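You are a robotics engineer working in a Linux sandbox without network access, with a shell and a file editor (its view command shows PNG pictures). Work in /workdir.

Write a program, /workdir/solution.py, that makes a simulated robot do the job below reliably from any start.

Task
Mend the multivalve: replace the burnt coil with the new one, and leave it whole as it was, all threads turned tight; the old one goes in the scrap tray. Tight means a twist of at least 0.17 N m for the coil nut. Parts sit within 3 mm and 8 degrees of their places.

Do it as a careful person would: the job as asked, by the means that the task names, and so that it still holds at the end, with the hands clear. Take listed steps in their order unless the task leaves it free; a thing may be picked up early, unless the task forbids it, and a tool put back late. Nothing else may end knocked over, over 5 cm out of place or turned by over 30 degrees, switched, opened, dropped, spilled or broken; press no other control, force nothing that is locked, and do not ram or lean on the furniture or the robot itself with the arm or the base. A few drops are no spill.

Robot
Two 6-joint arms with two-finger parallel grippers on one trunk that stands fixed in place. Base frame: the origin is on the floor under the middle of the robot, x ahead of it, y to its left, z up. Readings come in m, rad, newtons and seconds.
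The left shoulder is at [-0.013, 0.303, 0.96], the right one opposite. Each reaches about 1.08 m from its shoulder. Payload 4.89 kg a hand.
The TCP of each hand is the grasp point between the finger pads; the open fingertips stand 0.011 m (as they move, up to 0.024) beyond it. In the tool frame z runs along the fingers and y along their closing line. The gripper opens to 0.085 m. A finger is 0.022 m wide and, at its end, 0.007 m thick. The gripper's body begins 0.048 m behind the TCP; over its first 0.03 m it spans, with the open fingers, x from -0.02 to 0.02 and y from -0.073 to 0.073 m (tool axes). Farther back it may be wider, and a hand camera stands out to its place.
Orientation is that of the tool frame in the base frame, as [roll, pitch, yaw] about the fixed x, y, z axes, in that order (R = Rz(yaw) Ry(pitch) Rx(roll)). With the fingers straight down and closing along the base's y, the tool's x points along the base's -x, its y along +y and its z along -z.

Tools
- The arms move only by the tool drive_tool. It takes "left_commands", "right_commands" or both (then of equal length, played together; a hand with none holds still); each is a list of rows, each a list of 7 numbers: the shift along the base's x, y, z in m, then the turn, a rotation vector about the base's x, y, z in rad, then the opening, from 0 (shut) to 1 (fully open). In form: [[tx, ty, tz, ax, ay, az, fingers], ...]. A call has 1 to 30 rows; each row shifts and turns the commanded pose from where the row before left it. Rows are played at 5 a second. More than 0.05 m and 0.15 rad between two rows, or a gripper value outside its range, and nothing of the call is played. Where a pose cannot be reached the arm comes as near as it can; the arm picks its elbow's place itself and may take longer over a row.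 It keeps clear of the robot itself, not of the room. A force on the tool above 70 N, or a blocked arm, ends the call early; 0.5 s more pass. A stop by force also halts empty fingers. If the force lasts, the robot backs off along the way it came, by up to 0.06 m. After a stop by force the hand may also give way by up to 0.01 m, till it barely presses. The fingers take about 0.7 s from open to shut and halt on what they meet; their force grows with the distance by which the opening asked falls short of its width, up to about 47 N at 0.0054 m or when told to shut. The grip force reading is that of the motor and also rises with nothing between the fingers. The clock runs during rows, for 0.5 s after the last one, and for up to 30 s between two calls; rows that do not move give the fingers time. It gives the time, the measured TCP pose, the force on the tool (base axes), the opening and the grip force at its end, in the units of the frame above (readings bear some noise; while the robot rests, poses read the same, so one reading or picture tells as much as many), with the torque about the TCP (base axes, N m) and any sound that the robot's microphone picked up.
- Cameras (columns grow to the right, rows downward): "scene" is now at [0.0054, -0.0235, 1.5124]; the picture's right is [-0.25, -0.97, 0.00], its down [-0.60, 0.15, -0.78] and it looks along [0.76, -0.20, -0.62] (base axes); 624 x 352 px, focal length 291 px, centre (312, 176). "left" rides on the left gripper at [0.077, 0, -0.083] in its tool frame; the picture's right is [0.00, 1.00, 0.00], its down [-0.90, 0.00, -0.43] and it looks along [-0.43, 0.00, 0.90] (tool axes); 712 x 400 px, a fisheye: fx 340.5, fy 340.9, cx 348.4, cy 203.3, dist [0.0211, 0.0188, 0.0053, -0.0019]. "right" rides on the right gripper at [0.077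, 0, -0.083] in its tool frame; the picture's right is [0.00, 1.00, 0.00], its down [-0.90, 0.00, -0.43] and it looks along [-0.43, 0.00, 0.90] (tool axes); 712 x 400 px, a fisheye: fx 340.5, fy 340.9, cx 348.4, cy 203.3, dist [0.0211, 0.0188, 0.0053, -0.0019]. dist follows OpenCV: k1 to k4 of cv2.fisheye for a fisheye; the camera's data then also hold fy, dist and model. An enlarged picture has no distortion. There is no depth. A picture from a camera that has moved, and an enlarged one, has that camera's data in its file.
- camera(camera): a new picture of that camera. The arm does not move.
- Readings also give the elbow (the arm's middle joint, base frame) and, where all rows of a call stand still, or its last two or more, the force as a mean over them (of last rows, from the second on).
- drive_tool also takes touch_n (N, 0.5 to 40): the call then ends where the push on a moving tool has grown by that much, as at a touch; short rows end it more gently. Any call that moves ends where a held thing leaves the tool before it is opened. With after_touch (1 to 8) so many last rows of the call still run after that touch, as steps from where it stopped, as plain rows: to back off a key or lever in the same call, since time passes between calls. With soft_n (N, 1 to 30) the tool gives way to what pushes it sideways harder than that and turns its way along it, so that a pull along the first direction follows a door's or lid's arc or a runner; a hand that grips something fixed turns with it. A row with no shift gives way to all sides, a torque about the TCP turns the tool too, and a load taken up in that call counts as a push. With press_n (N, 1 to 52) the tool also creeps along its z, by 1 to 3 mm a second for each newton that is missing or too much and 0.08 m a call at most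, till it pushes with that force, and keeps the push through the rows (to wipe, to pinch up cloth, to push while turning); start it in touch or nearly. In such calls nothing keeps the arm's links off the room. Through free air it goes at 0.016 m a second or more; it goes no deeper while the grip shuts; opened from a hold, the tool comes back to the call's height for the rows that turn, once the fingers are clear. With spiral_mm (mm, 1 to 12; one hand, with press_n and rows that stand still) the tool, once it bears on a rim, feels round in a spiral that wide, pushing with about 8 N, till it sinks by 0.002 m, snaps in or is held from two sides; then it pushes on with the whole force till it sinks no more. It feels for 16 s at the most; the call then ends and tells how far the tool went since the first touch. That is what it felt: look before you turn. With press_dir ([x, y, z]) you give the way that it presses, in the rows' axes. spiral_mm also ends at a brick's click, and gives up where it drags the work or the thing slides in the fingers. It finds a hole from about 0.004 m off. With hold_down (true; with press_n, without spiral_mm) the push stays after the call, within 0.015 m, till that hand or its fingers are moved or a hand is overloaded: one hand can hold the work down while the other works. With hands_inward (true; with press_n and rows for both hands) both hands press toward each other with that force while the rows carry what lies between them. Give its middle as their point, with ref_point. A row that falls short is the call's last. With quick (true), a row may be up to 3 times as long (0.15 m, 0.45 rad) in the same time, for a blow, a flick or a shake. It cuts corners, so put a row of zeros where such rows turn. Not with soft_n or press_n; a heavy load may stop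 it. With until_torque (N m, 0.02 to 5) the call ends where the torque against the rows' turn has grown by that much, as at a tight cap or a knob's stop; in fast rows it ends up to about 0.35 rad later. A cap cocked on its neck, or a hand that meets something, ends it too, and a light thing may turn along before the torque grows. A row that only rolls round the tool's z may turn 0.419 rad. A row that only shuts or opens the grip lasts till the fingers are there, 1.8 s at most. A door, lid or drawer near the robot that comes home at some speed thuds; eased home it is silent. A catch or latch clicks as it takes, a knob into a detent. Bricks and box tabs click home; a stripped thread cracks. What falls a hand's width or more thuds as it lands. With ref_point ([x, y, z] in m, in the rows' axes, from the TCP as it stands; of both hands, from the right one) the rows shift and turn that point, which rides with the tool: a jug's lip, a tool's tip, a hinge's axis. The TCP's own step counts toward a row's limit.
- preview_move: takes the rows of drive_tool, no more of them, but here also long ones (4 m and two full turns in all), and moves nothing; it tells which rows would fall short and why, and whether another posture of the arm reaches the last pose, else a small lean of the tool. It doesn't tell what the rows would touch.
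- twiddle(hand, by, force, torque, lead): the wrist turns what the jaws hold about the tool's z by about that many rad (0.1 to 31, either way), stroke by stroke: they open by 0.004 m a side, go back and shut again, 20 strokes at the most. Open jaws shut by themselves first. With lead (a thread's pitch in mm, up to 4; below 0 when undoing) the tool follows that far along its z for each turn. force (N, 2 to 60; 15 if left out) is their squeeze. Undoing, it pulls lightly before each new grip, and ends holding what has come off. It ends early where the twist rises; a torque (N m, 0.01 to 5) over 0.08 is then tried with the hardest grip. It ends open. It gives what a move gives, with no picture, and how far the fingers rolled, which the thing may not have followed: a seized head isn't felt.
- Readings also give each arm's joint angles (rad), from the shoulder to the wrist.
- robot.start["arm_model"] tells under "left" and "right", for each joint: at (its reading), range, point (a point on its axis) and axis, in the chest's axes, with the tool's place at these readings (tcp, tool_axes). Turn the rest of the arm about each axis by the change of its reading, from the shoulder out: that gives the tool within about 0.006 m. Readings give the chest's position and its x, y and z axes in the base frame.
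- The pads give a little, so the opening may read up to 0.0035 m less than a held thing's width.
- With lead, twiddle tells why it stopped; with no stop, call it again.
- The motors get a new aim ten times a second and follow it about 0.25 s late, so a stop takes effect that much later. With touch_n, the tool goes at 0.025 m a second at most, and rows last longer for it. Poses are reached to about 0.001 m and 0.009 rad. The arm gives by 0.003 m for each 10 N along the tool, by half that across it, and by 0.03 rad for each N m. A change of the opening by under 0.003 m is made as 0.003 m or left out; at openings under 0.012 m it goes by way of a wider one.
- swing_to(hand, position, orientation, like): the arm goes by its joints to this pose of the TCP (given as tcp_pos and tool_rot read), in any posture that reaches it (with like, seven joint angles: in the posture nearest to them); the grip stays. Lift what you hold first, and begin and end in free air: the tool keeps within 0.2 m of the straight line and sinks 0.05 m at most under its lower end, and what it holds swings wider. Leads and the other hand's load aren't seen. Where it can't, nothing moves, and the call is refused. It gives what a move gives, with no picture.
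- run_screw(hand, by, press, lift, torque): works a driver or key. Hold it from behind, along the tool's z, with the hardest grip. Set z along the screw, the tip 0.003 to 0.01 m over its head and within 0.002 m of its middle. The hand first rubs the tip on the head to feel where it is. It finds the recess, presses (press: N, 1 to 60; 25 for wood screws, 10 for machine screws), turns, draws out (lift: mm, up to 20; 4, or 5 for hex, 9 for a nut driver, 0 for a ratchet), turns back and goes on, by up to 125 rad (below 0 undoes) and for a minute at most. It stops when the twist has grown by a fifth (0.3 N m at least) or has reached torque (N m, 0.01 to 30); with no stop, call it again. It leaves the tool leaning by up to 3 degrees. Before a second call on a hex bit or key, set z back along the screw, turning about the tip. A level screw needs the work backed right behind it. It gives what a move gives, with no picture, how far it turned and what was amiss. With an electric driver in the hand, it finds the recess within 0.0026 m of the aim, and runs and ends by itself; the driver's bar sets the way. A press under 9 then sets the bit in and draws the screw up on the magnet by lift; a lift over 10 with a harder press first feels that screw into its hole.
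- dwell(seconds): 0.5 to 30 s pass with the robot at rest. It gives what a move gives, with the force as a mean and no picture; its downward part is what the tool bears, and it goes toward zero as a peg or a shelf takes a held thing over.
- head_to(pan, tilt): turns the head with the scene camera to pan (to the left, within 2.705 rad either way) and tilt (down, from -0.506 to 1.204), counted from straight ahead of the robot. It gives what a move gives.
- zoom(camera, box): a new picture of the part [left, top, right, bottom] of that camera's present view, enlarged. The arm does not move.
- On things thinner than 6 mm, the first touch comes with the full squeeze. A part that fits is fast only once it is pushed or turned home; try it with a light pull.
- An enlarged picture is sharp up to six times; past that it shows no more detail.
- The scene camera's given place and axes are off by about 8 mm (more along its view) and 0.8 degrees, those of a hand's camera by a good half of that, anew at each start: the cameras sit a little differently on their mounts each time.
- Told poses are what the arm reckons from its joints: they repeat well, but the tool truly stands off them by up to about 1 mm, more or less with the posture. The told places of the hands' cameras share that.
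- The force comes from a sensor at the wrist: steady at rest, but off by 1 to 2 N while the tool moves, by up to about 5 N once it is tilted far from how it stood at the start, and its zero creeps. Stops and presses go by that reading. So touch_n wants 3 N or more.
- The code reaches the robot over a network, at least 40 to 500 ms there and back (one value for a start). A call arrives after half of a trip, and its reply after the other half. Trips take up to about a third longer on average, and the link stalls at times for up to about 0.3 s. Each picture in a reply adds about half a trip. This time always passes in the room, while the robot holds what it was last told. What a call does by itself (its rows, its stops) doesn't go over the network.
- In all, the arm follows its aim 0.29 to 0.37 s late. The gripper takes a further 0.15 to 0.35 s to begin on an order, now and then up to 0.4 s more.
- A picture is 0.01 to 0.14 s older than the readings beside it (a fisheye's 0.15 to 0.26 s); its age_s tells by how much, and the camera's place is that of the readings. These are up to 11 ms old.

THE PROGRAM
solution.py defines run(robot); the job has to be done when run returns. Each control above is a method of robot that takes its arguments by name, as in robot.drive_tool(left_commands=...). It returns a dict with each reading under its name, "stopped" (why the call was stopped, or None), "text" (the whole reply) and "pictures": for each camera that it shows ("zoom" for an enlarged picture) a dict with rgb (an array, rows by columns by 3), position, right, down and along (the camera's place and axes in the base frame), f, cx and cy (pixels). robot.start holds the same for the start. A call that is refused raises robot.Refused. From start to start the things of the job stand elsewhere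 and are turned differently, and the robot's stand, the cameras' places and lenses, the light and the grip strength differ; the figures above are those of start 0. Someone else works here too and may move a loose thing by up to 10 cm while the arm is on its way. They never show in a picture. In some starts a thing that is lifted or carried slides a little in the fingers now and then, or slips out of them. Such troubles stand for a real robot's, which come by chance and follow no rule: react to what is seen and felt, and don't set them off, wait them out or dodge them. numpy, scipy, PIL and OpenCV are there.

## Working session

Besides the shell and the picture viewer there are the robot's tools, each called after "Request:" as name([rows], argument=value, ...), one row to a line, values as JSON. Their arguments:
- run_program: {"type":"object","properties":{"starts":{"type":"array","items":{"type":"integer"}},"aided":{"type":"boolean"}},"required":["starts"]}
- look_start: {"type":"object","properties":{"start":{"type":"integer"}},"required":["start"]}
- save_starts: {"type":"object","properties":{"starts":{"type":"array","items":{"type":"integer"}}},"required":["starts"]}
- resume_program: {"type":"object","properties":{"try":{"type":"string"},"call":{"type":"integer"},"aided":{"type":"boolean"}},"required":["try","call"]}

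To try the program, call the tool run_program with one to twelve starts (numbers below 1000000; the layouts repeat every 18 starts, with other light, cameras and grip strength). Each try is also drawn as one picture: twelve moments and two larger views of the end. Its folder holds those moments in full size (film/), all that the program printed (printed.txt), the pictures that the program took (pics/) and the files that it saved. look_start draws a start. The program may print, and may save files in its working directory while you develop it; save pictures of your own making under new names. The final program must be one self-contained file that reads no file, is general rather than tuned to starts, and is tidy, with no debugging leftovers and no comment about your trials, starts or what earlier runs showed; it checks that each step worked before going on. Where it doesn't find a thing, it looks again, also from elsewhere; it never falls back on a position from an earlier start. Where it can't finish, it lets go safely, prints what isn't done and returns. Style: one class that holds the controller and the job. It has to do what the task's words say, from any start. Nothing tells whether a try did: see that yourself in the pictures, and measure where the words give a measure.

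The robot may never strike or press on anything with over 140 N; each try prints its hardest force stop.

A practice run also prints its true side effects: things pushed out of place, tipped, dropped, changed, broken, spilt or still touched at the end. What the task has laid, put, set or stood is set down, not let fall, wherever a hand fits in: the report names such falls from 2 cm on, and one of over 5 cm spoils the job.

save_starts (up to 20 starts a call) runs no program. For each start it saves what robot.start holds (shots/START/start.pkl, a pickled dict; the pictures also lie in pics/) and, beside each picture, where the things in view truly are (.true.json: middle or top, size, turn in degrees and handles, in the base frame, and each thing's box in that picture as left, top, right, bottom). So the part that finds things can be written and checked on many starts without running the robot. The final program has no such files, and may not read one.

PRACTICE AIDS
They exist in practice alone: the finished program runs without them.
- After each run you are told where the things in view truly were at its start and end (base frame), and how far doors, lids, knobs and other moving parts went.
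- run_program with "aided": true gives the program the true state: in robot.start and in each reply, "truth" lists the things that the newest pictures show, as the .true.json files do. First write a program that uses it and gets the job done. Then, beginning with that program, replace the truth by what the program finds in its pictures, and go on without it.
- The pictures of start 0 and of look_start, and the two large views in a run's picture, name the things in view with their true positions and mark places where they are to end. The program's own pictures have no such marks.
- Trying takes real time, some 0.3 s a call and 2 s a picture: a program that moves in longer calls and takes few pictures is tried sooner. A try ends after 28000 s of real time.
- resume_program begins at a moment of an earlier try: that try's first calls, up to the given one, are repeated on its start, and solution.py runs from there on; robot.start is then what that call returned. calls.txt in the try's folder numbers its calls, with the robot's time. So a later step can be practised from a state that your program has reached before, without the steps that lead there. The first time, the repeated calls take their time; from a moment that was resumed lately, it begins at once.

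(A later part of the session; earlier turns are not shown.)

```bash
cd /workdir; wc src/*.py; cat src/a_vision.py
```

```text
  258  1829 12852 src/a_vision.py
  670  3928 33794 src/b_job.py
   71   502  3856 src/c_debug.py
  999  6259 50502 total
"""Mends the multivalve: swaps its burnt coil for the new one, with one arm and its hand camera.

Lengths are in m, angles in rad. The tool's orientation is given as (yaw, lean): it points
straight down at lean 0, and its fingertips swing toward the heading `yaw` as lean grows.
"""
from collections import namedtuple

import cv2
import numpy as np
from scipy.optimize import least_squares
from scipy.spatial.transform import Rotation

UP = np.array([0., 0., 1.])
FLAT = np.array([1., 1., 0.])

# A part is a body of revolution. radius, height: the cylinder that is gripped. foot: its widest
# radius. hang: from that cylinder's middle to the underside. seat: the underside's height over
# the desk when fitted. rings, arcs: edges as (radius, depth under the top), seen all round or
# only on the near side. colour: hue, its tolerance, least and most saturation, least value.
Part = namedtuple('Part', 'name radius height foot hang seat rings arcs colour')
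BORE = ((.00835, 0), (.007, .00135))
LID = Part('lid', .015, .0163, .058, .0722, .062, ((.0135, 0), (.015, .0015)),
           ((.015, .0163),), (0, 180, 0, .45, 0))
NUT = Part('nut', .0125, .012, .0125, .006, .107, ((.00435, 0), (.0115, 0), (.0125, .001)),
           ((.0125, .0119),), (48, 24, .15, 1, .15))
COLLAR = Part('collar', .0145, .009, .0145, .0045, .098, BORE + ((.0135, 0), (.0145, .001)),
              ((.0145, .009),), (0, 180, 0, .3, .3))
COIL = Part('new coil', .016, .03, .016, .015, .068, BORE + ((.015, 0), (.016, .001)),
            ((.01615, .005), (.016, .0297)), (225, 35, .3, 1, .1))
BURNT = COIL._replace(name='burnt coil', colour=(0, 180, 0, .45, 0))
POST = Part('post', .004, .0074, .0065, .0037, .1076, ((.003, 0), (.0065, .00885)),
            ((.004, .0074), (.0057, .008), (.0065, .00885)), (0, 180, 0, 1, 0))
Pose = namedtuple('Pose', 'score middle axis')

PITCH = .00125            # of the coil nut's thread
TIGHT = .3                # N m aimed at; the job asks for 0.17
LID_TOP = .126            # over the desk, with the lid on
TRAY_HALF = (.054, .044)  # of the tray's rim
TRAY_RIM, TRAY_FLOOR = .025, .004
TALL = .27                # what is not known to be lower counts as this tall
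TIPS = .0238              # fingertips beyond the TCP when holding a part
LYING = tuple(np.array([np.cos(a), np.sin(a), 0]) for a in np.arange(12) * np.pi / 12)

# Spheres (x, y, z in the tool frame, radius) round the fingers, gripper, camera and wrist.
HAND = np.array([(0, .027, .01, .01), (0, -.027, .01, .01), (0, .036, -.022, .014),
                 (0, -.036, -.022, .014), (0, .045, -.062, .022), (0, -.045, -.062, .022),
                 (0, 0, -.085, .036), (0, 0, -.13, .04), (0, 0, -.18, .044), (0, 0, -.242, .052),
                 (.077, 0, -.087, .02), (.055, 0, -.115, .02)])


def unit(v):
    return v / (np.linalg.norm(v, axis=-1, keepdims=True) + 1e-12)


def wrap(angle, period=2 * np.pi):
    return (angle + period / 2) % period - period / 2


def level(angle):
    """The level unit vector with this heading."""
    return np.stack([np.cos(angle), np.sin(angle), 0 * angle], -1)


def apart(a, b):
    """Distance as seen from above."""
    return np.linalg.norm((a - b)[..., :2], axis=-1)


def tool_axes(yaw, lean):
    """The tool's x, y and z as columns."""
    yaw, lean = np.broadcast_arrays(yaw, lean)
    ahead, c, s = level(yaw), np.cos(lean)[..., None], np.sin(lean)[..., None]
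    return np.stack([-c * ahead - s * UP, level(yaw + np.pi / 2), s * ahead - c * UP], -1)


def plane(centre, reach, step):
    """A level square grid of points round centre."""
    ticks = np.arange(-round(reach / step), round(reach / step) + 1) * step
    return centre + np.stack(np.meshgrid(ticks, ticks, [0.], indexing='ij'), -1)[:, :, 0]


def project(cam, points):
    d = points - cam['position']
    x, y, z = d @ cam['right'], d @ cam['down'], d @ cam['along']
    if cam.get('model') == 'fisheye':
        r = np.hypot(x, y) + 1e-12
        t = np.arctan2(r, z)
        scale = t * np.polyval(np.r_[cam['dist'][::-1], 1], t * t) / r
    else:
        scale = 1 / np.maximum(z, 1e-6)
    return np.stack([cam['cx'] + cam['f'] * scale * x,
                     cam['cy'] + cam.get('fy', cam['f']) * scale * y], -1)


def sample(image, pixels):
    """The image's values at a two-dimensional array of pixels; 0 outside it."""
    return cv2.remap(image, pixels.astype(np.float32), None, cv2.INTER_LINEAR)


def hsv(rgb):
    return cv2.cvtColor(cv2.GaussianBlur(rgb, (0, 0), 1).astype(np.float32) / 255, cv2.COLOR_RGB2HSV)


def coloured(rgb, hue, tolerance, palest, deepest, darkest):
    h, s, v = cv2.split(hsv(rgb))
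    mask = (np.abs(wrap(h - hue, 360)) <= tolerance) & (s >= palest) & (s <= deepest) & (v >= darkest)
    return mask.astype(np.float32)


def edge_field(rgb):
    """Edges of about equal weight, as cosine and sine of twice their normal's angle."""
    image = cv2.GaussianBlur(np.sqrt(rgb.astype(np.float32)) * 2, (0, 0), 1)
    gx, gy = cv2.Sobel(image, -1, 1, 0), cv2.Sobel(image, -1, 0, 1)
    c, s = (gx * gx - gy * gy).mean(2), (2 * gx * gy).mean(2)
    return np.dstack([c, s]) / (cv2.dilate(np.hypot(c, s), np.ones((5, 5))) + 2.25)[..., None]


def peaks(score, size, least):
    """Indices of the local maxima, best first."""
    found = np.argwhere((score == cv2.dilate(score, np.ones((size, size)))) & (score > least))
    return sorted(map(tuple, found), key=lambda i: -score[i])


def outline_score(cam, field, part, middles, axes, count=32):
    """How well the part's outline lies on the picture's edges, for each of many poses."""
    view = cam['position'] - middles
    along = np.sum(view * axes, -1, keepdims=True)
    side = view - along * axes
    axes = np.where(along < 0, -axes, axes)
    frame = np.stack([unit(side), np.cross(axes, unit(side)), axes], 1)
    limb = np.arccos(np.minimum(part.radius / (np.linalg.norm(side, axis=1)[:, None] + 1e-9), 1))
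    half = count // 2
    lines = [(r, d, np.arange(count) * 2 * np.pi / count + 0 * limb) for r, d in part.rings]
    lines += [(r, d, limb * np.linspace(-.9, .9, half)) for r, d in part.arcs]
    lines += [(part.radius, np.linspace(.15, .9, half) * part.height, limb * np.resize([-1, 1], half))]
    radius, depth, angle = np.concatenate([np.broadcast_arrays(*line) for line in lines], 2)
    c, s = np.cos(angle), np.sin(angle)
    points = np.stack([radius * c, radius * s, part.height / 2 - depth], -1) @ frame + middles[:, None]
    tangents = np.stack([-s, c, 0 * c], -1)
    tangents[:, -half:] = UP
    pixels = project(cam, points)
    tx, ty = np.moveaxis(unit(project(cam, points + 1e-4 * tangents @ frame) - pixels), -1, 0)
    seen = sample(field, pixels)
    return (seen[..., 0] * (ty * ty - tx * tx) - seen[..., 1] * 2 * tx * ty).mean(1)


def rough_poses(cam, part, grid, depths, axes, by_colour=False):
    """Likely poses of the part, best first, on the lines of sight through the grid's points."""
    step = grid[1, 0, 0] - grid[0, 0, 0]
    pixel = np.linalg.norm(grid.mean((0, 1)) - cam['position']) / cam['f']
    field = cv2.GaussianBlur(edge_field(cam['rgb']), (0, 0), step / pixel / 2)
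    tried = np.ones(grid.shape[:2], bool)
    if by_colour:
        maps = np.dstack([coloured(cam['rgb'], *part.colour), np.linalg.norm(field, axis=2)])
        share = sample(cv2.GaussianBlur(maps, (0, 0), part.radius / pixel / 2), project(cam, grid))
        tried = (share[..., 0] > .35) & (share[..., 1] > .07)
    found = []
    for depth in depths if tried.any() else ():
        middles = grid + depth * unit(grid - cam['position'])
        batches = np.array_split(middles[tried], tried.sum() // 2000 + 1)
        for axis in axes:
            score = np.zeros(tried.shape, np.float32)
            score[tried] = np.hstack([outline_score(cam, field, part, b, axis, 20) for b in batches])
            found += [Pose(score[i], middles[i], axis) for i in peaks(score, 5, 0)[:6]]
    return sorted(found, key=lambda pose: -pose.score)


def fit_part(cam, part, guess, span, depth, axes, tilt):
    """The part's best pose within span of guess sideways and depth along the line of sight."""
    distance = np.linalg.norm(guess - cam['position'])
    pixel = distance / cam['f']
    step = max(.0008, 2.5 * pixel, span / 35)
    layer = distance * step / part.radius
    depths = np.arange(-round(depth / layer), round(depth / layer) + 1) * layer
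    sharp = edge_field(cam['rgb'])
    fields = [cv2.GaussianBlur(sharp, (0, 0), blur) for blur in np.geomspace(.4 * step / pixel, .7, 4)]
    random = np.random.default_rng(0)
    found = [Pose(0, guess, UP)]
    for _, middle, axis in rough_poses(cam, part, plane(guess, span, step), depths, axes)[:4]:
        ray = unit(middle - cam['position'])
        mean, spread = np.r_[middle, axis], np.zeros((6, 6))
        spread[:3, :3] = step**2 / 2 * np.eye(3) + min(depth, layer)**2 * np.outer(ray, ray)
        spread[3:, 3:] = tilt**2 * (np.eye(3) - np.outer(axis, axis))
        for field in [field for field in fields for _ in range(4)]:
            poses = random.multivariate_normal(mean, spread, 200, check_valid='ignore')
            score = outline_score(cam, field, part, poses[:, :3], unit(poses[:, 3:]))
            best = poses[np.argsort(-score)[:25]] - mean
            mean, spread = mean + best.mean(0), .25 * spread + .75 * best.T @ best / len(best)
        middle, axis = mean[:3], unit(mean[3:])
        found.append(Pose(outline_score(cam, fields[-1], part, middle[None], axis, 64)[0], middle, axis))
    return max(found, key=lambda pose: pose.score)


def valve_places(cam, centre, reach):
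    """Places, best first, that look like a green base plate with the housing standing on it."""
    h, s, _ = cv2.split(hsv(cam['rgb']))
    green = (np.abs(h - 145) < 45) * np.clip(s * 8 - 1.2, 0, 1)
    grid = plane(centre, reach, .01)
    tried = cv2.blur(sample(green, project(cam, grid)), (15, 15)) > .08
    if not tried.any():
        return []
    local = plane(0 * UP, .11, .01).reshape(-1, 3)
    seen = sample(green, project(cam, grid[tried][:, None] + local))
    shadow = (grid[tried] - cam['position']) * FLAT * .11 / (cam['position'][2] - centre[2] - .11)
    along = np.clip(shadow @ local.T / (np.sum(shadow**2, 1)[:, None] + 1e-9), 0, 1)
    gap = np.linalg.norm(local - along[..., None] * shadow[:, None], axis=-1)

    def share(region):
        return (seen * region).sum(1) / (region.sum(1) + 5)

    margins = [np.maximum(np.abs(local @ axis) - .08, np.abs(local @ np.cross(UP, axis)) - .07)
               for axis in LYING]
    plates = [share((m < 0) & (gap > .06)) - 2 * share((m > .008) & (gap > .06)) for m in margins]
    score = np.zeros(tried.shape, np.float32)
    score[tried] = np.max(plates, 0) - share(gap < .045)
    return [grid[i] for i in peaks(score, 15, .15)]


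def fit_tray(cam, centre, reach):
    """The red rectangular rim that fits best round centre; the pose's axis is its long side."""
    grid = plane(centre, reach, .002)
    flat = sample(cam['rgb'], project(cam, grid))
    field = cv2.GaussianBlur(edge_field(flat), (0, 0), .8)
    red = coloured(flat, 0, 18, .3, 1, 0)
    local = plane(0 * UP, .076, .002)

    def mean(image, region):
        return cv2.filter2D(image, -1, region / region.sum())

    found = []
    long, short = TRAY_HALF
    for yaw in np.arange(30) * np.pi / 30:
        a, b = local @ level(yaw), local @ level(yaw + np.pi / 2)
        edges = field @ np.float32([np.cos(2 * yaw), -np.sin(2 * yaw)])
        sides = [mean(edges, (abs(b - at) < .0015) & (abs(a) < long - .006)) for at in (-short, short)]
        sides += [mean(-edges, (abs(a - at) < .0015) & (abs(b) < short - .006)) for at in (-long, long)]
        inside = mean(red, (abs(a) < long - .004) & (abs(b) < short - .004))
        score = (np.mean(sides, 0) + np.min(sides, 0)) / 2 * inside**2
        found.append(Pose(score.max(), grid.reshape(-1, 3)[score.argmax()], level(yaw)))
    return max(found, key=lambda pose: pose.score)


def height_bounds(cam, grid):
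    """For each point of the desk, the height above which the picture shows bare wood behind."""
    wood = sample(hsv(cam['rgb']), project(cam, plane(grid.mean((0, 1)), .25, .005))).reshape(-1, 3)
    wood = wood[(wood[:, 1] > .2) & (wood[:, 2] > .15)]
    heights = np.full(grid.shape[:2], TALL, np.float32)
    if len(wood) < 1000:
        return heights
    alike = np.abs(wrap(wood[:, :1] - np.arange(360), 360)) < 5
    hue = alike.sum(0).argmax()
    _, saturation, value = np.median(wood[alike[:, hue]], 0)
    mask = coloured(cam['rgb'], hue, 8, .55 * saturation, 1, .5 * value)
    mask = cv2.morphologyEx(mask, cv2.MORPH_OPEN, np.ones((5, 5)))
    for height in np.linspace(.26, 0, 14):
        if grid[0, 0, 2] + height < cam['position'][2] - .03:
            heights[sample(mask, project(cam, grid + height * UP)) > .5] = height
    return heights
```

```bash
cd /workdir; cat src/b_job.py | head -480
```

```text
class Retry(Exception):
    """A step went wrong in a way that a fresh look and another attempt may put right."""


class Mender:
    """The controller and the job."""

    HOVER = .04   # the hand looks at a part from this far above its grasp
    SWING = 2.5   # the wrist winds this far either way when it turns the nut

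    def __init__(self, robot):
        self.robot = robot
        self.readings = robot.start
        self.hand = 'left'
        self.opening = 1.
        self.mount = np.zeros(6)            # shift and turn of the hand camera off its told place
        self.valve = np.array([.6, 0, .76])  # the valve's axis at desk height; a guess till found
        self.post = None                    # the same for the post that carries the coil
        self.grid = self.heights = None     # map of the desk: how tall things may be at each point
        self.tray = None
        self.places = {}                    # where each part was last seen
        self.yaws = {}                      # the yaw with which each part was last let go
        self.held = self.load = None        # the part in the hand and its pose in the tool frame

    # ---- The job ----

    def run(self):
        steps = [('find the valve, the tray and the new coil', self.survey),
                 ('take the lid off', lambda: self.park(LID)),
                 ('find the post', self.find_post),
                 ('take the nut off', lambda: self.park(NUT)),
                 ('take the collar off', lambda: self.park(COLLAR)),
                 ('put the burnt coil in the scrap tray', self.scrap),
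                 ('fit the new coil', lambda: self.fit(COIL)),
                 ('fit the collar', lambda: self.fit(COLLAR)),
                 ('start the nut on its thread', lambda: self.fit(NUT)),
                 ('tighten the nut', self.tighten),
                 ('press the lid on', lambda: self.fit(LID))]
        try:
            while steps:
                self.attempt(*steps[0])
                steps.pop(0)
            print('The multivalve is mended.')
        except (RuntimeError, self.robot.Refused) as error:
            print(f'Stopped: {error}. Not done:', '; '.join(name for name, _ in steps))
        self.withdraw()

    @staticmethod
    def attempt(name, step):
        for _ in range(7):
            try:
                return step()
            except Retry as trouble:
                print(f'Trying again to {name}: {trouble}')
        raise RuntimeError(f'could not {name}')

    def survey(self):
        """Finds the valve, calibrates the hand camera on its knob and maps the desk round it."""
        self.grid = None
        self.mount = np.zeros(6)
        knob = self.find_valve().middle
        heading = self.heading(knob)
        pictures, sightings = [], []
        for ahead, left, up, turn in ((-.16, .08, .17, 0), (-.13, -.1, .17, 0),
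                                      (0, 0, .05, -1.7), (0, 0, .05, 1.7), (0, 0, .05, 0)):
            position = knob + ahead * level(heading) + left * level(heading + np.pi / 2) + up * UP
            self.go(self.within_reach(position, heading + turn), heading + turn)
            pictures.append(self.picture())
            seen = self.sight(LID, Pose(0, knob, UP), depth=.02, tilt=0)
            if seen:
                sightings.append((seen.middle, self.eye()['position'], self.axes))
        if len(sightings) < 4:
            raise Retry('the knob went out of sight')
        knob = self.calibrate(sightings)
        self.open_to(.0425)
        self.go(knob + .035 * UP, heading)
        if not self.move(knob - .005 * UP, pace=.0015, touch_n=4):
            raise Retry('the fingers did not meet the lid')
        lid_top = self.tcp[2] - .022
        self.move(self.tcp + self.HOVER * UP)
        knob = self.calibrate(sightings, lid_top + LID.height / 2)
        self.valve = self.post = knob * FLAT + (lid_top - LID_TOP) * UP
        self.places = {LID: Pose(1, knob, UP)}
        pictures = [self.corrected(cam) for cam in pictures]
        self.grid = plane(self.valve, .6, .005)
        self.heights = np.min([height_bounds(cam, self.grid) for cam in pictures], 0)
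        trays = [fit_tray(cam, self.valve + TRAY_RIM * UP, .36) for cam in pictures[:2]]
        self.tray = max(trays, key=lambda pose: pose.score)
        if self.tray.score < .35:
            self.find_tray(.36)
        area = plane(self.valve + COIL.hang * UP, .45, .002)
        coils = [pose for cam in pictures for pose in rough_poses(cam, COIL, area, [0], [UP], True)]
        self.places[COIL] = max(coils + [Pose(.3, self.valve, UP)], key=lambda pose: pose.score)
        if self.places[COIL].score < .38:
            self.search(COIL)

    def find_valve(self):
        """Tries the scene camera's candidates with the nearer hand; returns the knob's pose."""
        for pan in (None, 0, .7, -.7):
            cam = self.robot.start['pictures']['scene']
            if pan is not None:
                self.stow('left')
                self.stow('right')
                self.robot.head_to(pan=pan, tilt=.7)
                cam = self.robot.camera(camera='scene')['pictures']['scene']
            for place in valve_places(cam, self.valve, .9)[:4]:
                hand, idle = sorted(('left', 'right'), key=lambda side: apart(place, self.shoulder(side)))
                if not .35 < apart(place, self.shoulder(hand)) < 1:
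                    continue
                self.stow(idle)
                self.hand = hand
                heading = self.heading(place)
                self.open_to(.085)
                self.go(self.within_reach(place - .12 * level(heading) + .32 * UP, heading), heading)
                for closer in valve_places(self.picture(), place, .2)[:1]:
                    guess = Pose(0, closer + (LID.seat + LID.hang) * UP, UP)
                    knob = self.sight(LID, guess, span=.04, depth=.04, tilt=0)
                    if knob:
                        return knob
        raise RuntimeError('the valve is nowhere to be seen')

    def calibrate(self, sightings, height=None):
        """Finds the camera's mount that makes all sightings of the knob agree; returns its place."""
        def misses(x):
            turn = Rotation.from_rotvec(x[3:6]).as_matrix()
            return np.array([eye + axes @ (x[:3] + turn @ axes.T @ (seen - eye)) - x[6:]
                             for seen, eye, axes in sightings])

        def residuals(x):
            along = np.sum(misses(x) * unit(rays), 1, keepdims=True)
            return np.r_[(misses(x) - along * unit(rays)).ravel() / .0002,
                         along[:, 0] / (.0002 + .03 * np.sum(rays**2, 1)), x[:3] / .005, x[3:6] / .01,
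                         0 if height is None else (x[8] - height) / .0001]

        rays = np.array([seen - eye for seen, eye, _ in sightings])
        x = least_squares(residuals, np.r_[np.zeros(6), sightings[-1][0]], x_scale=.001).x
        if np.max(np.linalg.norm(misses(x), axis=1) / np.linalg.norm(rays, axis=1)) > .02:
            raise Retry('the views of the knob disagree')
        self.mount = x[:6]
        return x[6:]

    def find_post(self):
        self.places[NUT] = self.home(NUT)
        self.approach(NUT)
        self.post = self.places[NUT].middle * FLAT + self.valve * UP
        self.places.update({part: self.home(part) for part in (COLLAR, BURNT)})

    def park(self, part):
        """Stands the part upright on a free piece of desk from which it is easy to take again."""
        self.pick(part)
        room = self.clearances()[1][::3, ::3] - part.foot
        spots = self.grid[::3, ::3]
        usable = (room > .008) & (apart(spots, self.valve) < .42)
        if not usable.any():
            raise RuntimeError(f'no room on the desk for the {part.name}')
        room, spots = room[usable], spots[usable]
        cost = 6 * apart(spots, self.valve) + 2 * apart(spots, self.tcp) - 40 * np.minimum(room, .045)
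        cost += 1000 * (self.arm(spots + .13 * UP, tool_axes(self.heading(spots), 0))[1] < 0)
        if part != COIL:
            cost += 6 * np.maximum(0, 1 - apart(spots, self.places[COIL].middle) / (.12 + 2 * part.foot))
        self.set_down(spots, cost)

    def scrap(self):
        self.pick(BURNT)
        self.find_tray(.16)
        self.set_down((self.tray.middle - (TRAY_RIM - TRAY_FLOOR) * UP)[None], np.zeros(1))
        self.find_tray(.16)
        offset = self.places[BURNT].middle - self.tray.middle
        along = np.abs([offset @ self.tray.axis, offset @ np.cross(UP, self.tray.axis)])
        if np.any(along > np.array(TRAY_HALF) - .008):
            raise Retry('it does not stand inside the tray')

    def fit(self, part):
        """Puts the part back on the valve and checks that it sits there."""
        self.pick(part)
        if abs(self.upright_lean()) > .15:
            self.park(part)
            self.pick(part)
        home = self.home(part).middle
        yaw = self.heading(self.post) + (self.SWING if part == NUT else 0)
        above = home + (.128 - part.seat) * UP
        self.carry(above, yaw)
        if abs(self.upright_lean()) > .15:
            raise Retry('it has tilted in the fingers')
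        drop = self.carried().middle[2] - home[2] - (.007 if part == NUT else 0)
        short = self.lower(drop, 5, slow=drop)
        if short > .004:
            before = self.tcp[2]
            self.drive(np.zeros((3, 6)), press_n=8, spiral_mm=3)
            short = self.lower(short - before + self.tcp[2], 8, slow=drop)
        if abs(short) > .004:
            self.move(self.tcp + (drop - short) * UP, pace=.005)
            raise Retry('it did not go home')
        if part == NUT:
            self.move(self.tcp - .0015 * UP)
            self.turn(-2 * self.SWING, .13, PITCH, ref_point=list((self.post - self.tcp) * FLAT))
        if part == LID:
            self.press_home()
        seen = self.release()
        if apart(seen.middle, home) > .002 or seen.axis[2] < np.cos(.1):
            raise Retry('it sits askew')
        if seen.middle[2] - home[2] > {NUT: .008, LID: .001}.get(part, .002):
            raise Retry('it sits too high')

    def press_home(self):
        for force in (15, 27, 39, 50):
            self.drive(np.zeros((8, 6)), press_n=force)
            if any(sound in self.readings['text'] for sound in ('snap', 'click')):
                break
        self.drive(np.zeros((5, 6)), press_n=2)

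    def unscrew(self):
        """Undoes the nut stroke by stroke until a light pull lifts it; ends holding it."""
        for _ in range(14):
            self.regrip_nut(-self.SWING)
            self.turn(2 * self.SWING, .3, PITCH)
            nut = self.carried()
            if not self.move(self.tcp + .005 * UP, pace=.001, touch_n=4):
                return
            self.let_go(nut)
        raise RuntimeError('the nut does not come off')

    def tighten(self):
        """Runs the nut down with a light grip, then turns it to the torque with a firm one."""
        for _ in range(14):
            self.regrip_nut(self.SWING, firm=False)
            gap = self.carried().middle[2] - self.places[COLLAR].middle[2] - NUT.hang - COLLAR.hang
            stopped = gap < .0002 or self.turn(.5 - 2 * self.SWING, .2, PITCH, until_torque=.13)
            tight = stopped and self.torque_up()
            self.let_go(self.carried())
            if tight:
                break
        else:
            raise RuntimeError('the nut does not get tight')
        self.go(self.tcp + self.HOVER * UP, self.attitude[0])
        self.approach(NUT)
        if self.places[NUT].middle[2] - self.home(NUT).middle[2] > .002:
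            self.fit(NUT)
            raise Retry('the nut had jammed above its seat')

    def torque_up(self):
        """Turns the held nut on in small steps; tells whether its twist has become enough."""
        peak = 0
        for _ in range(20):
            self.drive([[0, 0, 0, 0, 0, -.04], np.zeros(6)])
            twist = self.reading('moment')[2]
            if twist > TIGHT or twist < peak - .05 and peak > .24:
                return True
            peak = max(peak, twist)
        return False

    def regrip_nut(self, wound, firm=True):
        """Winds the open hand round the nut on its post and grips it."""
        yaw = self.heading(self.post) + wound
        self.turn(yaw - self.attitude[0], .4)
        nut = self.sight(NUT, self.places[NUT], span=.004, tilt=0) or self.places[NUT]
        self.places[NUT] = Pose(1, self.post * FLAT + nut.middle * UP, UP)
        self.grasp(NUT, yaw, 0, 0 if firm else 2 * NUT.radius - .004)

    def withdraw(self):
        """Sets down what may still be held and takes the hand away."""
        try:
            if self.held:
                self.move(self.tcp + .03 * UP, pace=.002, touch_n=5) or self.park(self.held)
        except (Retry, RuntimeError, self.robot.Refused):
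            if self.held:
                self.lower(self.tcp[2] - self.valve[2], 4)
        self.held = None
        self.open_to(min(self.reading('grip_width') + .012, .085))
        yaw, lean = self.attitude
        clear = self.tcp * FLAT + max(self.tcp[2], self.valve[2] + .32) * UP
        self.move(self.tcp + .03 * UP, pace=.005, touch_n=10)
        self.move(self.within_reach(clear, yaw, lean), touch_n=20)

    # ---- Taking and putting ----

    def home(self, part):
        axis = self.valve if part == LID else self.post
        return Pose(1, axis + (part.seat + part.hang) * UP, UP)

    def on_valve(self, part):
        pose, home = self.places[part], self.home(part)
        return apart(pose.middle, home.middle) < .005 and pose.middle[2] > home.middle[2] - .005

    def pick(self, part):
        """Takes the part from wherever it is, unless it is in the hand already."""
        if self.held:
            return self.check_load()
        yaw, lean = self.approach(part)
        fitted = self.on_valve(part)
        if fitted and part == NUT:
            self.unscrew()
        else:
            self.grasp(part, yaw, lean)
        self.move(self.tcp + .025 * UP, pace=.0025 if fitted else .005)
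        underside = self.carried().middle[2] - part.hang - self.valve[2]
        if fitted and underside < .13:
            self.move(self.tcp + (.13 - underside) * UP, pace=.008)

    def approach(self, part):
        """Brings the open hand over the part and sees it from there; returns yaw and lean."""
        for _ in range(5):
            expected = self.places[part]
            yaw, lean = self.plan_grasp(part)
            self.open_to(2 * part.radius + .016)
            self.travel(self.grasp_point(part, yaw, lean) + self.HOVER * UP, yaw, lean)
            seen = self.sight(part, expected)
            if not seen:
                self.search(part)
                continue
            self.places[part] = seen
            if np.linalg.norm(seen.middle - expected.middle) < .01 and abs(seen.axis @ expected.axis) > .99:
                return yaw, lean
        raise Retry(f'no steady view of the {part.name}')

    def grasp_point(self, part, yaw, lean):
        """The TCP that puts the fingertips just past the part's middle, clear of what it rests on."""
        _, middle, axis = self.places[part]
        room = abs(axis[2]) * part.height / 2 + (apart(axis, 0) > .15) * apart(axis, 0) * part.radius
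        lift = np.maximum(0, .004 * np.cos(lean) + .011 * np.abs(np.sin(lean)) + .0017 - room)
        return middle - (TIPS - .004) * tool_axes(yaw, lean)[..., 2] + lift[..., None] * UP

    def plan_grasp(self, part):
        """The yaw and lean that are in reach, keep clear of things and let the part be stood up."""
        if self.on_valve(part):
            return self.heading(self.post), 0.
        _, middle, axis = self.places[part]
        heading = self.heading(middle)
        liked = self.yaws.get(part, heading)
        if apart(axis, 0) < .15:
            turns, axis = wrap(liked - heading + np.arange(32) * np.pi / 16), UP
        else:
            turns = wrap(np.arctan2(axis[1], axis[0]) - heading + np.array([0, np.pi]))
        yaw, lean = (a.ravel() for a in np.meshgrid(heading + turns, np.arange(-8, 9) * np.pi / 32))
        standing = np.abs(wrap(lean + np.arctan2(level(yaw) @ axis, axis[2]), np.pi))
        cost = 2 * np.abs(lean) + .3 * np.abs(yaw - liked) + 2 * (standing > .15) + 500 * (standing > .87)
        best = self.best_pose(self.grasp_point(part, yaw, lean), yaw, lean, cost, part)
        return yaw[best], lean[best]

    def grasp(self, part, yaw, lean, opening=0.):
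        point = self.grasp_point(part, yaw, lean)
        self.go(point * FLAT + self.tcp * UP, yaw, lean)
        if self.move(point, pace=.004, touch_n=5) and self.tcp[2] > point[2] + .002:
            self.move(self.tcp + .03 * UP)
            raise Retry(f'the hand met something above the {part.name}')
        self.go(point, yaw, lean)
        self.open_to(opening)
        if abs(self.reading('grip_width') - 2 * part.radius) > .0035:
            self.open_to(2 * part.radius + .016)
            self.move(self.tcp + self.HOVER * UP, pace=.01)
            raise Retry(f'the fingers missed the {part.name}')
        _, middle, axis = self.places[part]
        self.held = part
        self.load = Pose(1, (middle - self.tcp) @ self.axes * (1, 0, 1), axis @ self.axes)

    def carried(self):
        """The held part's pose in the base frame."""
        return Pose(1, self.tcp + self.axes @ self.load.middle, self.axes @ self.load.axis)

    def upright_lean(self):
        """The tool's lean at which the held part stands upright."""
        lean = wrap(np.arctan2(self.load.axis[0], self.load.axis[2]), np.pi)
        return lean if abs(lean) > .02 else 0.

    def check_load(self):
        """Sees how the held part lies in the fingers now."""
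        seen = self.sight(self.held, self.carried(), span=.012, depth=.012, tilt=.05)
        if seen:
            self.load = Pose(seen.score, (seen.middle - self.tcp) @ self.axes, seen.axis @ self.axes)

    def carry(self, middle, yaw):
        """Brings the held part upright to this place, allowing for any slide on the way."""
        lean = self.upright_lean()
        self.travel(middle + .008 * UP - tool_axes(yaw, lean) @ self.load.middle, yaw, lean)
        self.check_load()
        lean = self.upright_lean()
        self.go(middle - tool_axes(yaw, lean) @ self.load.middle, yaw, lean)

    def set_down(self, spots, cost):
        """Stands the held part on the best of these spots."""
        part, lean = self.held, self.upright_lean()
        turns = np.tile(np.arange(-6, 7) * .4, len(spots))
        middles, cost = np.repeat(spots, 13, 0) + part.hang * UP, np.repeat(cost, 13) + .3 * np.abs(turns)
        yaw = self.heading(middles) + turns
        best = self.best_pose(middles - tool_axes(yaw, lean) @ self.load.middle, yaw, lean, cost)
        self.carry(middles[best] + .035 * UP, yaw[best])
        if abs(self.lower(.035, 4)) > .005:
            self.heights[apart(self.grid, middles[best]) < part.foot] += .02
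            self.move(self.tcp + .035 * UP)
            raise Retry('the spot was not free')
        self.release()

    def lower(self, drop, force, slow=.006):
        """Goes down to a touch expected after drop; returns how far short of that it came."""
        goal = self.tcp - drop * UP
        if drop <= slow or not self.move(goal + slow * UP, pace=.005, touch_n=force + 1):
            self.move(goal - .007 * UP, pace=.0015, touch_n=force)
        return self.tcp[2] - goal[2]

    def let_go(self, pose):
        part, self.held = self.held, None
        self.places[part] = pose
        self.open_to(2 * part.radius + .012)

    def release(self):
        """Lets the part go, rises and returns where it is then seen to be."""
        part = self.held
        self.yaws[part] = self.attitude[0]
        self.let_go(self.carried())
        self.move(self.tcp + self.HOVER * UP, pace=.008)
        self.places[part] = self.sight(part, self.places[part], span=.01) or self.search(part)
        return self.places[part]

    # ---- Seeing ----

    def eye(self):
        """The hand camera's data at the present pose, without a picture."""
        start, cam = self.robot.start, dict(self.robot.start['pictures'][self.hand])
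        turn = self.axes @ Rotation.from_euler('xyz', start[self.hand + '_tool_rot']).as_matrix().T
        cam['position'] = self.tcp + turn @ (cam['position'] - np.array(start[self.hand + '_tcp_pos']))
        return dict(cam, tool=self.axes, **{key: turn @ cam[key] for key in ('right', 'down', 'along')})

    def corrected(self, cam):
        turn = cam['tool'] @ Rotation.from_rotvec(self.mount[3:]).as_matrix() @ cam['tool'].T
        return dict(cam, position=cam['position'] + cam['tool'] @ self.mount[:3],
                    **{key: turn @ cam[key] for key in ('right', 'down', 'along')})

    def picture(self):
        return dict(self.robot.camera(camera=self.hand)['pictures'][self.hand], tool=self.axes)

    def zoom(self, point, reach):
        """An enlarged picture of what lies within reach of the point."""
        eye = self.corrected(self.eye())
        size = np.array(eye['rgb'].shape[1::-1])
        half = int(np.clip(eye['f'] * reach / np.linalg.norm(point - eye['position']), 60, size[1] / 2))
        u, v = (int(x) for x in np.clip(project(eye, point), half, size - half))
        reply = self.robot.zoom(camera=self.hand, box=[u - half, v - half, u + half, v + half])
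        return self.corrected(dict(reply['pictures']['zoom'], tool=self.axes))

    def sight(self, part, guess, span=.025, depth=.005, tilt=.02, axes=None):
        """The part's pose from a close look round the guess, or None if it is not there."""
        cam = self.zoom(guess.middle, span + 1.5 * part.radius)
        score, middle, axis = fit_part(cam, part, guess.middle, span, depth, axes or [guess.axis], tilt)
        around = middle + .75 * part.radius * level(np.arange(24) * np.pi / 12)
        blue = sample(coloured(cam['rgb'], *COIL.colour), project(cam, around[None])).mean() > .4
        if score > .27 and (part not in (COIL, BURNT) or blue == (part == COIL)):
            return Pose(score, middle, axis if axis[2] > 0 else -axis)
        return None

    def lookouts(self, last):
        """Wide pictures from over the place where a thing last was, then from round the valve."""
        heading = self.heading(self.valve)
        stands = [(last, .2, 0), (last, .3, 1.6), (last, .3, -1.6), (self.valve, .3, 0)]
        stands += [(self.valve + .2 * level(heading + side), .3, turn)
                   for side, turn in ((1.6, -.8), (3.1, 2.5), (-1.6, .8))]
        for centre, height, turn in stands:
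            yaw = self.heading(centre) + turn
            over = centre * FLAT + self.valve * UP + .03 * level(yaw)
            choices = np.array([self.within_reach(over + z * UP, yaw) for z in (height, .32)])
            self.travel(choices[self.best_pose(choices, np.full(2, yaw), 0, np.array([0, .5]))], yaw)
            yield self.corrected(self.picture())

    def find_tray(self, reach):
        for cam in self.lookouts(self.tray.middle):
            tray = fit_tray(cam, self.tray.middle, reach)
            if tray.score > .33:
                self.tray = tray
                return
        raise RuntimeError('the scrap tray is nowhere to be seen')

    def search(self, part):
        """Looks for a part that is not where it was; it may stand or lie, on the desk or on a thing."""
        last = self.places[part].middle
        area = plane(last * FLAT + (self.valve[2] + part.hang) * UP, .45 if part == COIL else .3, .002)
        for cam in self.lookouts(last):
            tried = []
            for guess in rough_poses(cam, part, area, (0, -.035, -.07), (UP,) + LYING[::2], True):
                ray = unit(guess.middle - cam['position'])
```

```bash
cd /workdir; sed -n 480,700p src/b_job.py; cat src/c_debug.py; cat dev/build.sh
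```

```text
                ray = unit(guess.middle - cam['position'])
                if len(tried) < 4 and all(np.linalg.norm(ray - other) > .06 for other in tried):
                    tried.append(ray)
                    seen = self.sight(part, guess, .012, .04, .1, (UP,) + LYING)
                    if seen:
                        self.places[part] = seen
                        return seen
        raise RuntimeError(f'the {part.name} is nowhere to be seen')

    # ---- Keeping clear ----

    def clearances(self, ignored=None):
        """Level distances to the nearest thing, for each cm of height, and to the end of bare desk."""
        def inside(mask):
            return cv2.distanceTransform(mask.astype(np.uint8), cv2.DIST_L2, 5) * .005

        def hull(points):
            return cv2.fillConvexPoly(np.zeros(heights.shape, np.uint8), cv2.convexHull(points), 1) > 0

        heights = self.heights.copy()
        _, labels, stats, _ = cv2.connectedComponentsWithStats((inside(heights == 0) > .012).astype(np.uint8))
        bare = np.argwhere(labels == 1 + stats[1:, cv2.CC_STAT_AREA].argmax())[:, ::-1].astype(np.int32)
        behind = ((np.array([[0, -2.], [0, 2.]]) - self.grid[0, 0, :2]) / .005)[:, ::-1].astype(np.int32)
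        heights[hull(np.vstack([bare, behind])) & ~hull(bare)] = 0
        heights[(apart(self.grid, self.valve) < .11) & (heights > 0)] = .012
        if ignored:
            heights[(apart(self.grid, self.places[ignored].middle) < .035) & (heights < .12)] = 0
        things = [(self.valve + .012 * UP, .085), (self.valve + .075 * UP, .066), (self.post + .115 * UP, .008)]
        things += [(self.tray.middle, .068)] if self.tray else []
        things += [(pose.middle + part.height / 2 * UP, part.foot) for part, pose in self.places.items()
                   if part not in (ignored, self.held)]
        for top, radius in things:
            under = apart(self.grid, top) < radius
            heights[under] = np.maximum(heights[under], top[2] - self.valve[2])
        solids = [heights > max(z - .012, 0) for z in np.arange(30) * .01]
        layers = np.array([np.minimum(inside(~solid), 1) - inside(solid) for solid in solids])
        return layers, inside((heights == 0) & (self.heights == 0))

    def shoulder(self, hand):
        start = self.robot.start
        return np.add(start['chest position'], start['arm_model'][hand]['point'][0])

    def heading(self, point):
        """The heading of the arm's plane when its wrist is over the point."""
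        offset = point - self.shoulder(self.hand)
        aside = np.arcsin(.134 / np.maximum(apart(offset, 0), .134))
        return np.arctan2(offset[..., 1], offset[..., 0]) + (aside if self.hand == 'left' else -aside)

    def arm(self, tcp, axes):
        """Points along the wrist and the forearm's end, and the reach to spare, for tool poses."""
        wrist = tcp - .242 * axes[..., 2]
        left = level(self.heading(wrist) + np.pi / 2)
        back = unit(np.cross(left, axes[..., 2]))
        forearm = wrist + .1 * back + (.134 if self.hand == 'left' else -.134) * left
        inward = self.shoulder(self.hand) - forearm
        wound_up = np.sum(back * axes[..., 0], -1) < np.cos(2.8)
        points = [wrist + .1 * back, (wrist + .1 * back + forearm) / 2, forearm, forearm + .1 * unit(inward)]
        return np.stack(points, -2), .808 - np.linalg.norm(inward, axis=-1) - wound_up

    def within_reach(self, position, yaw, lean=0.):
        """The position, drawn toward the shoulder as far as the arm needs."""
        line = position + np.arange(80)[:, None] * .005 * unit((self.shoulder(self.hand) - position) * FLAT)
        return line[np.argmax(self.arm(line, tool_axes(yaw, lean))[1] > 0)]

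    def crowding(self, layers, tcp, yaw, lean):
        """For each tool pose, how badly the arm and its load come within 2 cm of things."""
        axes = tool_axes(yaw, lean)
        centres = [tcp[:, None] + HAND[:, :3] @ axes.transpose(0, 2, 1), self.arm(tcp, axes)[0]]
        radii = [HAND[:, 3], np.full(4, .052)]
        if self.held:
            rim = (self.held.foot - .012) * level(np.arange(12) * np.pi / 6) * np.resize([1, 1, .3], 12)[:, None]
            centres.append((tcp + axes @ self.load.middle)[:, None] + rim + (.009 - self.held.hang) * UP)
            radii.append(np.full(12, .012))
        offsets, radii = np.hstack(centres) - self.grid[0, 0], np.hstack(radii)
        cells = np.clip(np.rint(offsets[..., :2] / .005).astype(int), 0, len(self.grid) - 1)
        layer = np.clip(np.rint((offsets[..., 2] - .8 * radii) / .01).astype(int), 0, len(layers) - 1)
        gaps = layers[layer, cells[..., 0], cells[..., 1]] - radii
        return np.sum(np.clip(1 - gaps / .02, 0, 3)**2, 1)

    def best_pose(self, tcp, yaw, lean, cost, ignored=None):
        """The index of the cheapest tool pose that can be reached, and left again upward."""
        layers = self.clearances(ignored)[0]
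        for rise in (0, self.HOVER):
            cost = cost + self.crowding(layers, tcp + rise * UP, yaw, lean)
            cost += 300 * (self.arm(tcp + rise * UP, tool_axes(yaw, lean))[1] < 0)
        if cost.min() > 490:
            raise RuntimeError('the place is out of reach')
        return cost.argmin()

    # ---- Moving ----

    def reading(self, name):
        return np.array(self.readings[f'{self.hand}_{name}'])

    @property
    def tcp(self):
        return self.reading('tcp_pos')

    @property
    def axes(self):
        return Rotation.from_euler('xyz', self.reading('tool_rot')).as_matrix()

    @property
    def attitude(self):
        """The tool's yaw, counted the way the wrist is wound, and its lean."""
        _, y, z = self.axes.T
        heading = self.heading(self.tcp - .242 * z)
        yaw = heading + wrap(np.arctan2(-y[0], y[1]) - heading)
        return yaw, np.arctan2(z @ level(yaw), -z[2])

    def drive(self, rows, **options):
        """Plays the rows; tells whether a touch or torque that was asked for ended them."""
        stopped = None
        for first in range(0, len(rows), 30):
            commands = [[*map(float, row), self.opening] for row in rows[first:first + 30]]
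            self.readings = self.robot.drive_tool(**{self.hand + '_commands': commands}, **options)
            stopped = self.readings['stopped']
            if stopped:
                break
        if stopped and self.held:
            self.readings = self.robot.dwell(seconds=.5)
        if self.held and self.reading('grip_width') < 2 * self.held.radius - .005:
            part, self.places[self.held], self.held = self.held, self.carried(), None
            self.open_to(2 * part.radius + .016)
            self.search(part)
            raise Retry(f'the {part.name} slipped out of the fingers')
        if stopped and not options.keys() & {'touch_n', 'until_torque', 'press_n'}:
            raise Retry(stopped)
        return bool(stopped)

    def open_to(self, width):
        if abs(width / .085 - self.opening) > .01:
            self.opening = float(width / .085)
            self.drive(np.zeros((2, 6)))

    def move(self, position, yaw=None, lean=0., pace=.03, **options):
        """A straight move at about pace per row; without yaw the orientation stays."""
        shift, start = position - self.tcp, np.array(self.attitude)
        change = np.zeros(2) if yaw is None else (yaw, lean) - start
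        done = np.linspace(0, 1, int(max(np.linalg.norm(shift) / pace, np.linalg.norm(change) / .09)) + 2)
        if not options:
            done = np.r_[done**2 * (3 - 2 * done), 1]
        frames = tool_axes(*(start + done[:, None] * change).T)
        if yaw is not None:
            frames[0] = self.axes
        turns = Rotation.from_matrix(frames[1:] @ frames[:-1].transpose(0, 2, 1)).as_rotvec()
        return self.drive(np.hstack([np.diff(done)[:, None] * shift, turns]), **options)

    def go(self, position, yaw, lean=0.):
        """A straight move through free air that makes sure of its end."""
        for _ in range(2):
            turn = np.linalg.norm(self.axes - tool_axes(yaw, lean))
            if np.linalg.norm(position - self.tcp) > .0004 or turn > .015:
                self.move(position, yaw, lean)
        if np.linalg.norm(position - self.tcp) > .004:
            raise Retry('the arm fell short of a pose')

    def turn(self, angle, pace, pitch=0., **options):
        """Turns the tool about the vertical, following a right-hand thread of this pitch."""
        pace = pace if apart(self.axes[:, 2], 0) < .015 else min(pace, .13)
        count = int(abs(angle) / pace) + 1
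        row = np.array([0, 0, pitch / (2 * np.pi), 0, 0, 1]) * angle / count
        return self.drive([row] * count + [np.zeros(6)], **options)

    def travel(self, position, yaw, lean=0.):
        """Goes up, across and down to the pose, as low as the things on the way allow."""
        layers, start = self.clearances()[0], self.attitude
        lowest = max(self.tcp[2], position[2])
        routes = []
        for height in np.arange(lowest, max(lowest, self.valve[2] + .34) + .01, .015):
            ends = [np.r_[self.within_reach(point * FLAT + height * UP, *attitude), attitude]
                    for point, attitude in ((self.tcp, start), (position, (yaw, lean)))]
            path = np.linspace(*ends, 24)
            crowding = self.crowding(layers, path[:, :3], path[:, 3], path[:, 4])
            routes.append((crowding.mean() * np.linalg.norm((ends[1] - ends[0]) * (1, 1, 1, .1, .2))
                           + .02 * height, ends))
        up, across = min(routes, key=lambda route: route[0])[1]
        if np.linalg.norm(up[:3] - self.tcp) > .005:
            self.move(up[:3])
        if np.linalg.norm(across[:3] - position) > .005:
            self.move(across[:3], yaw, lean)
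        self.go(position, yaw, lean)

    def stow(self, hand):
        """Takes an arm up and back, out of the other's way."""
        self.hand = hand
        self.move(self.shoulder(hand) + (.32, 0, .24), 0)


def run(robot):
    Mender(robot).run()


# ======== development logging ========
import pickle, time as _time
_NAMES = {'lid': 'housing lid', 'nut': 'coil nut', 'collar': 'sealing collar', 'new coil': 'coil', 'burnt coil': 'burnt coil'}
_LOG = open('log.txt', 'w')
_S = {'n': 0, 'truth': {}, 'cam': None}
def _log(*a):
    print(*a, file=_LOG, flush=True)
def _f(v, k=1000, n=1):
    return '[' + ' '.join(('%.' + str(n) + 'f') % (x * k) for x in np.ravel(v)) + ']'
class _Spy:
    def __init__(s, r): s._r = r
    def __getattr__(s, name):
        a = getattr(s._r, name)
        if name not in ('zoom', 'camera'): return a
        def call(**k):
            r = a(**k)
            _S['truth'] = {t['name']: t for t in r.get('truth') or []}
            return r
        return call
_fit_part = fit_part
def fit_part(cam, part, guess, span, depth, axes, tilt):
    t0 = _time.process_time()
    p = _fit_part(cam, part, guess, span, depth, axes, tilt)
    _S['n'] += 1
    t = _S['truth'].get(_NAMES.get(part.name)); err = ''
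    if t:
        c = np.array(t['centre']) + (.032 * UP if part == LID else 0)
        err = 'ERR ' + _f(p.middle - c) + ' tilt %s yaw %s' % (t['tilt'], t['yaw'])
    _log('    see#%d %s %.2f' % (_S['n'], part.name, p.score), _f(p.middle), 'd', _f(p.middle - guess), 'ax', _f(p.axis, 1, 3), err, '%.1fs' % (_time.process_time() - t0))
    d = {k: v for k, v in cam.items() if k != 'rgb'}
    d.update(jpg=cv2.imencode('.jpg', cam['rgb'][:, :, ::-1], [1, 96])[1], part=part.name, guess=guess, span=span, depth=depth, axes=axes, tilt=tilt, fit=tuple(p), truth=_S['truth'])
    pickle.dump(d, open('see%03d.pkl' % _S['n'], 'wb'))
    return p
_fit_tray = fit_tray
def fit_tray(cam, centre, reach):
    p = _fit_tray(cam, centre, reach); t = _S['truth'].get('scrap')
    _log('    tray %.2f' % p.score, _f(p.middle), 'ERR ' + _f((p.middle - t['top'])[:2]) if t else '')
    return p
def _wrap(name):
    f = getattr(Mender, name)
    def g(self, *a, **k):
        _log('%s %s t=%.0f' % (name.upper(), ' '.join(x.name for x in a if isinstance(x, Part)), self.readings['time']))
        try:
            r = f(self, *a, **k)
        except Exception as e:
            _log('  !!', name, repr(e)); raise
        if name == 'calibrate': _log('  mount', _f(self.mount), 'knob', _f(r))
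        if name == 'plan_grasp': _log('  yaw-heading %.2f lean %.2f' % (r[0] - self.heading(self.places[a[0]].middle), r[1]))
        if name == 'lower': _log('  short %.1f' % (r * 1e3))
        if name == 'survey': pickle.dump({k: (v if k not in ('places', 'tray') else (tuple(v) if k == 'tray' else {p.name: tuple(q) for p, q in v.items()})) for k, v in vars(self).items() if k in ('valve', 'post', 'grid', 'heights', 'hand', 'mount', 'places', 'tray')}, open('map.pkl', 'wb'))
        return r
    setattr(Mender, name, g)
for _n in ('survey', 'calibrate', 'find_post', 'park', 'scrap', 'fit', 'unscrew', 'tighten', 'torque_up', 'plan_grasp', 'grasp', 'lower', 'release', 'search', 'withdraw', 'press_home'):
    _wrap(_n)
_drive = Mender.drive
def _drive2(self, rows, **o):
    try:
        return _drive(self, rows, **o)
    finally:
        heard = [l for l in self.readings['text'].split('\n') if l.startswith('heard')]
        _log('      %.1f n%d' % (self.readings['time'], len(rows)), _f(np.sum(rows, 0)[:3]), 'at', _f(self.tcp), _f(self.attitude, 1, 3), 'F', _f(self.reading('contact_force'), 1), 'Mz %.2f' % self.reading('moment')[2], 'w %.1f g %.0f' % (self.reading('grip_width') * 1e3, self.reading('grasp_force')), {k: v for k, v in o.items() if k != 'ref_point'} or '', *heard)
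Mender.drive = _drive2
class _Spy2(_Spy):
    def drive_tool(s, **k):
        r = s._r.drive_tool(**k)
        if r['stopped']: _log('      STOP', r['stopped'][:110], [l for l in r['text'].split('\n') if l.startswith('heard')] or '')
        return r
def run(robot):
    Mender(_Spy2(robot)).run()
cd /workdir
if [ "$1" = final ]; then cat src/a_vision.py src/b_job.py > solution.py; else cat src/a_vision.py src/b_job.py src/c_debug.py $1 > solution.py; fi
python3 -m py_compile solution.py && wc -l solution.py
```

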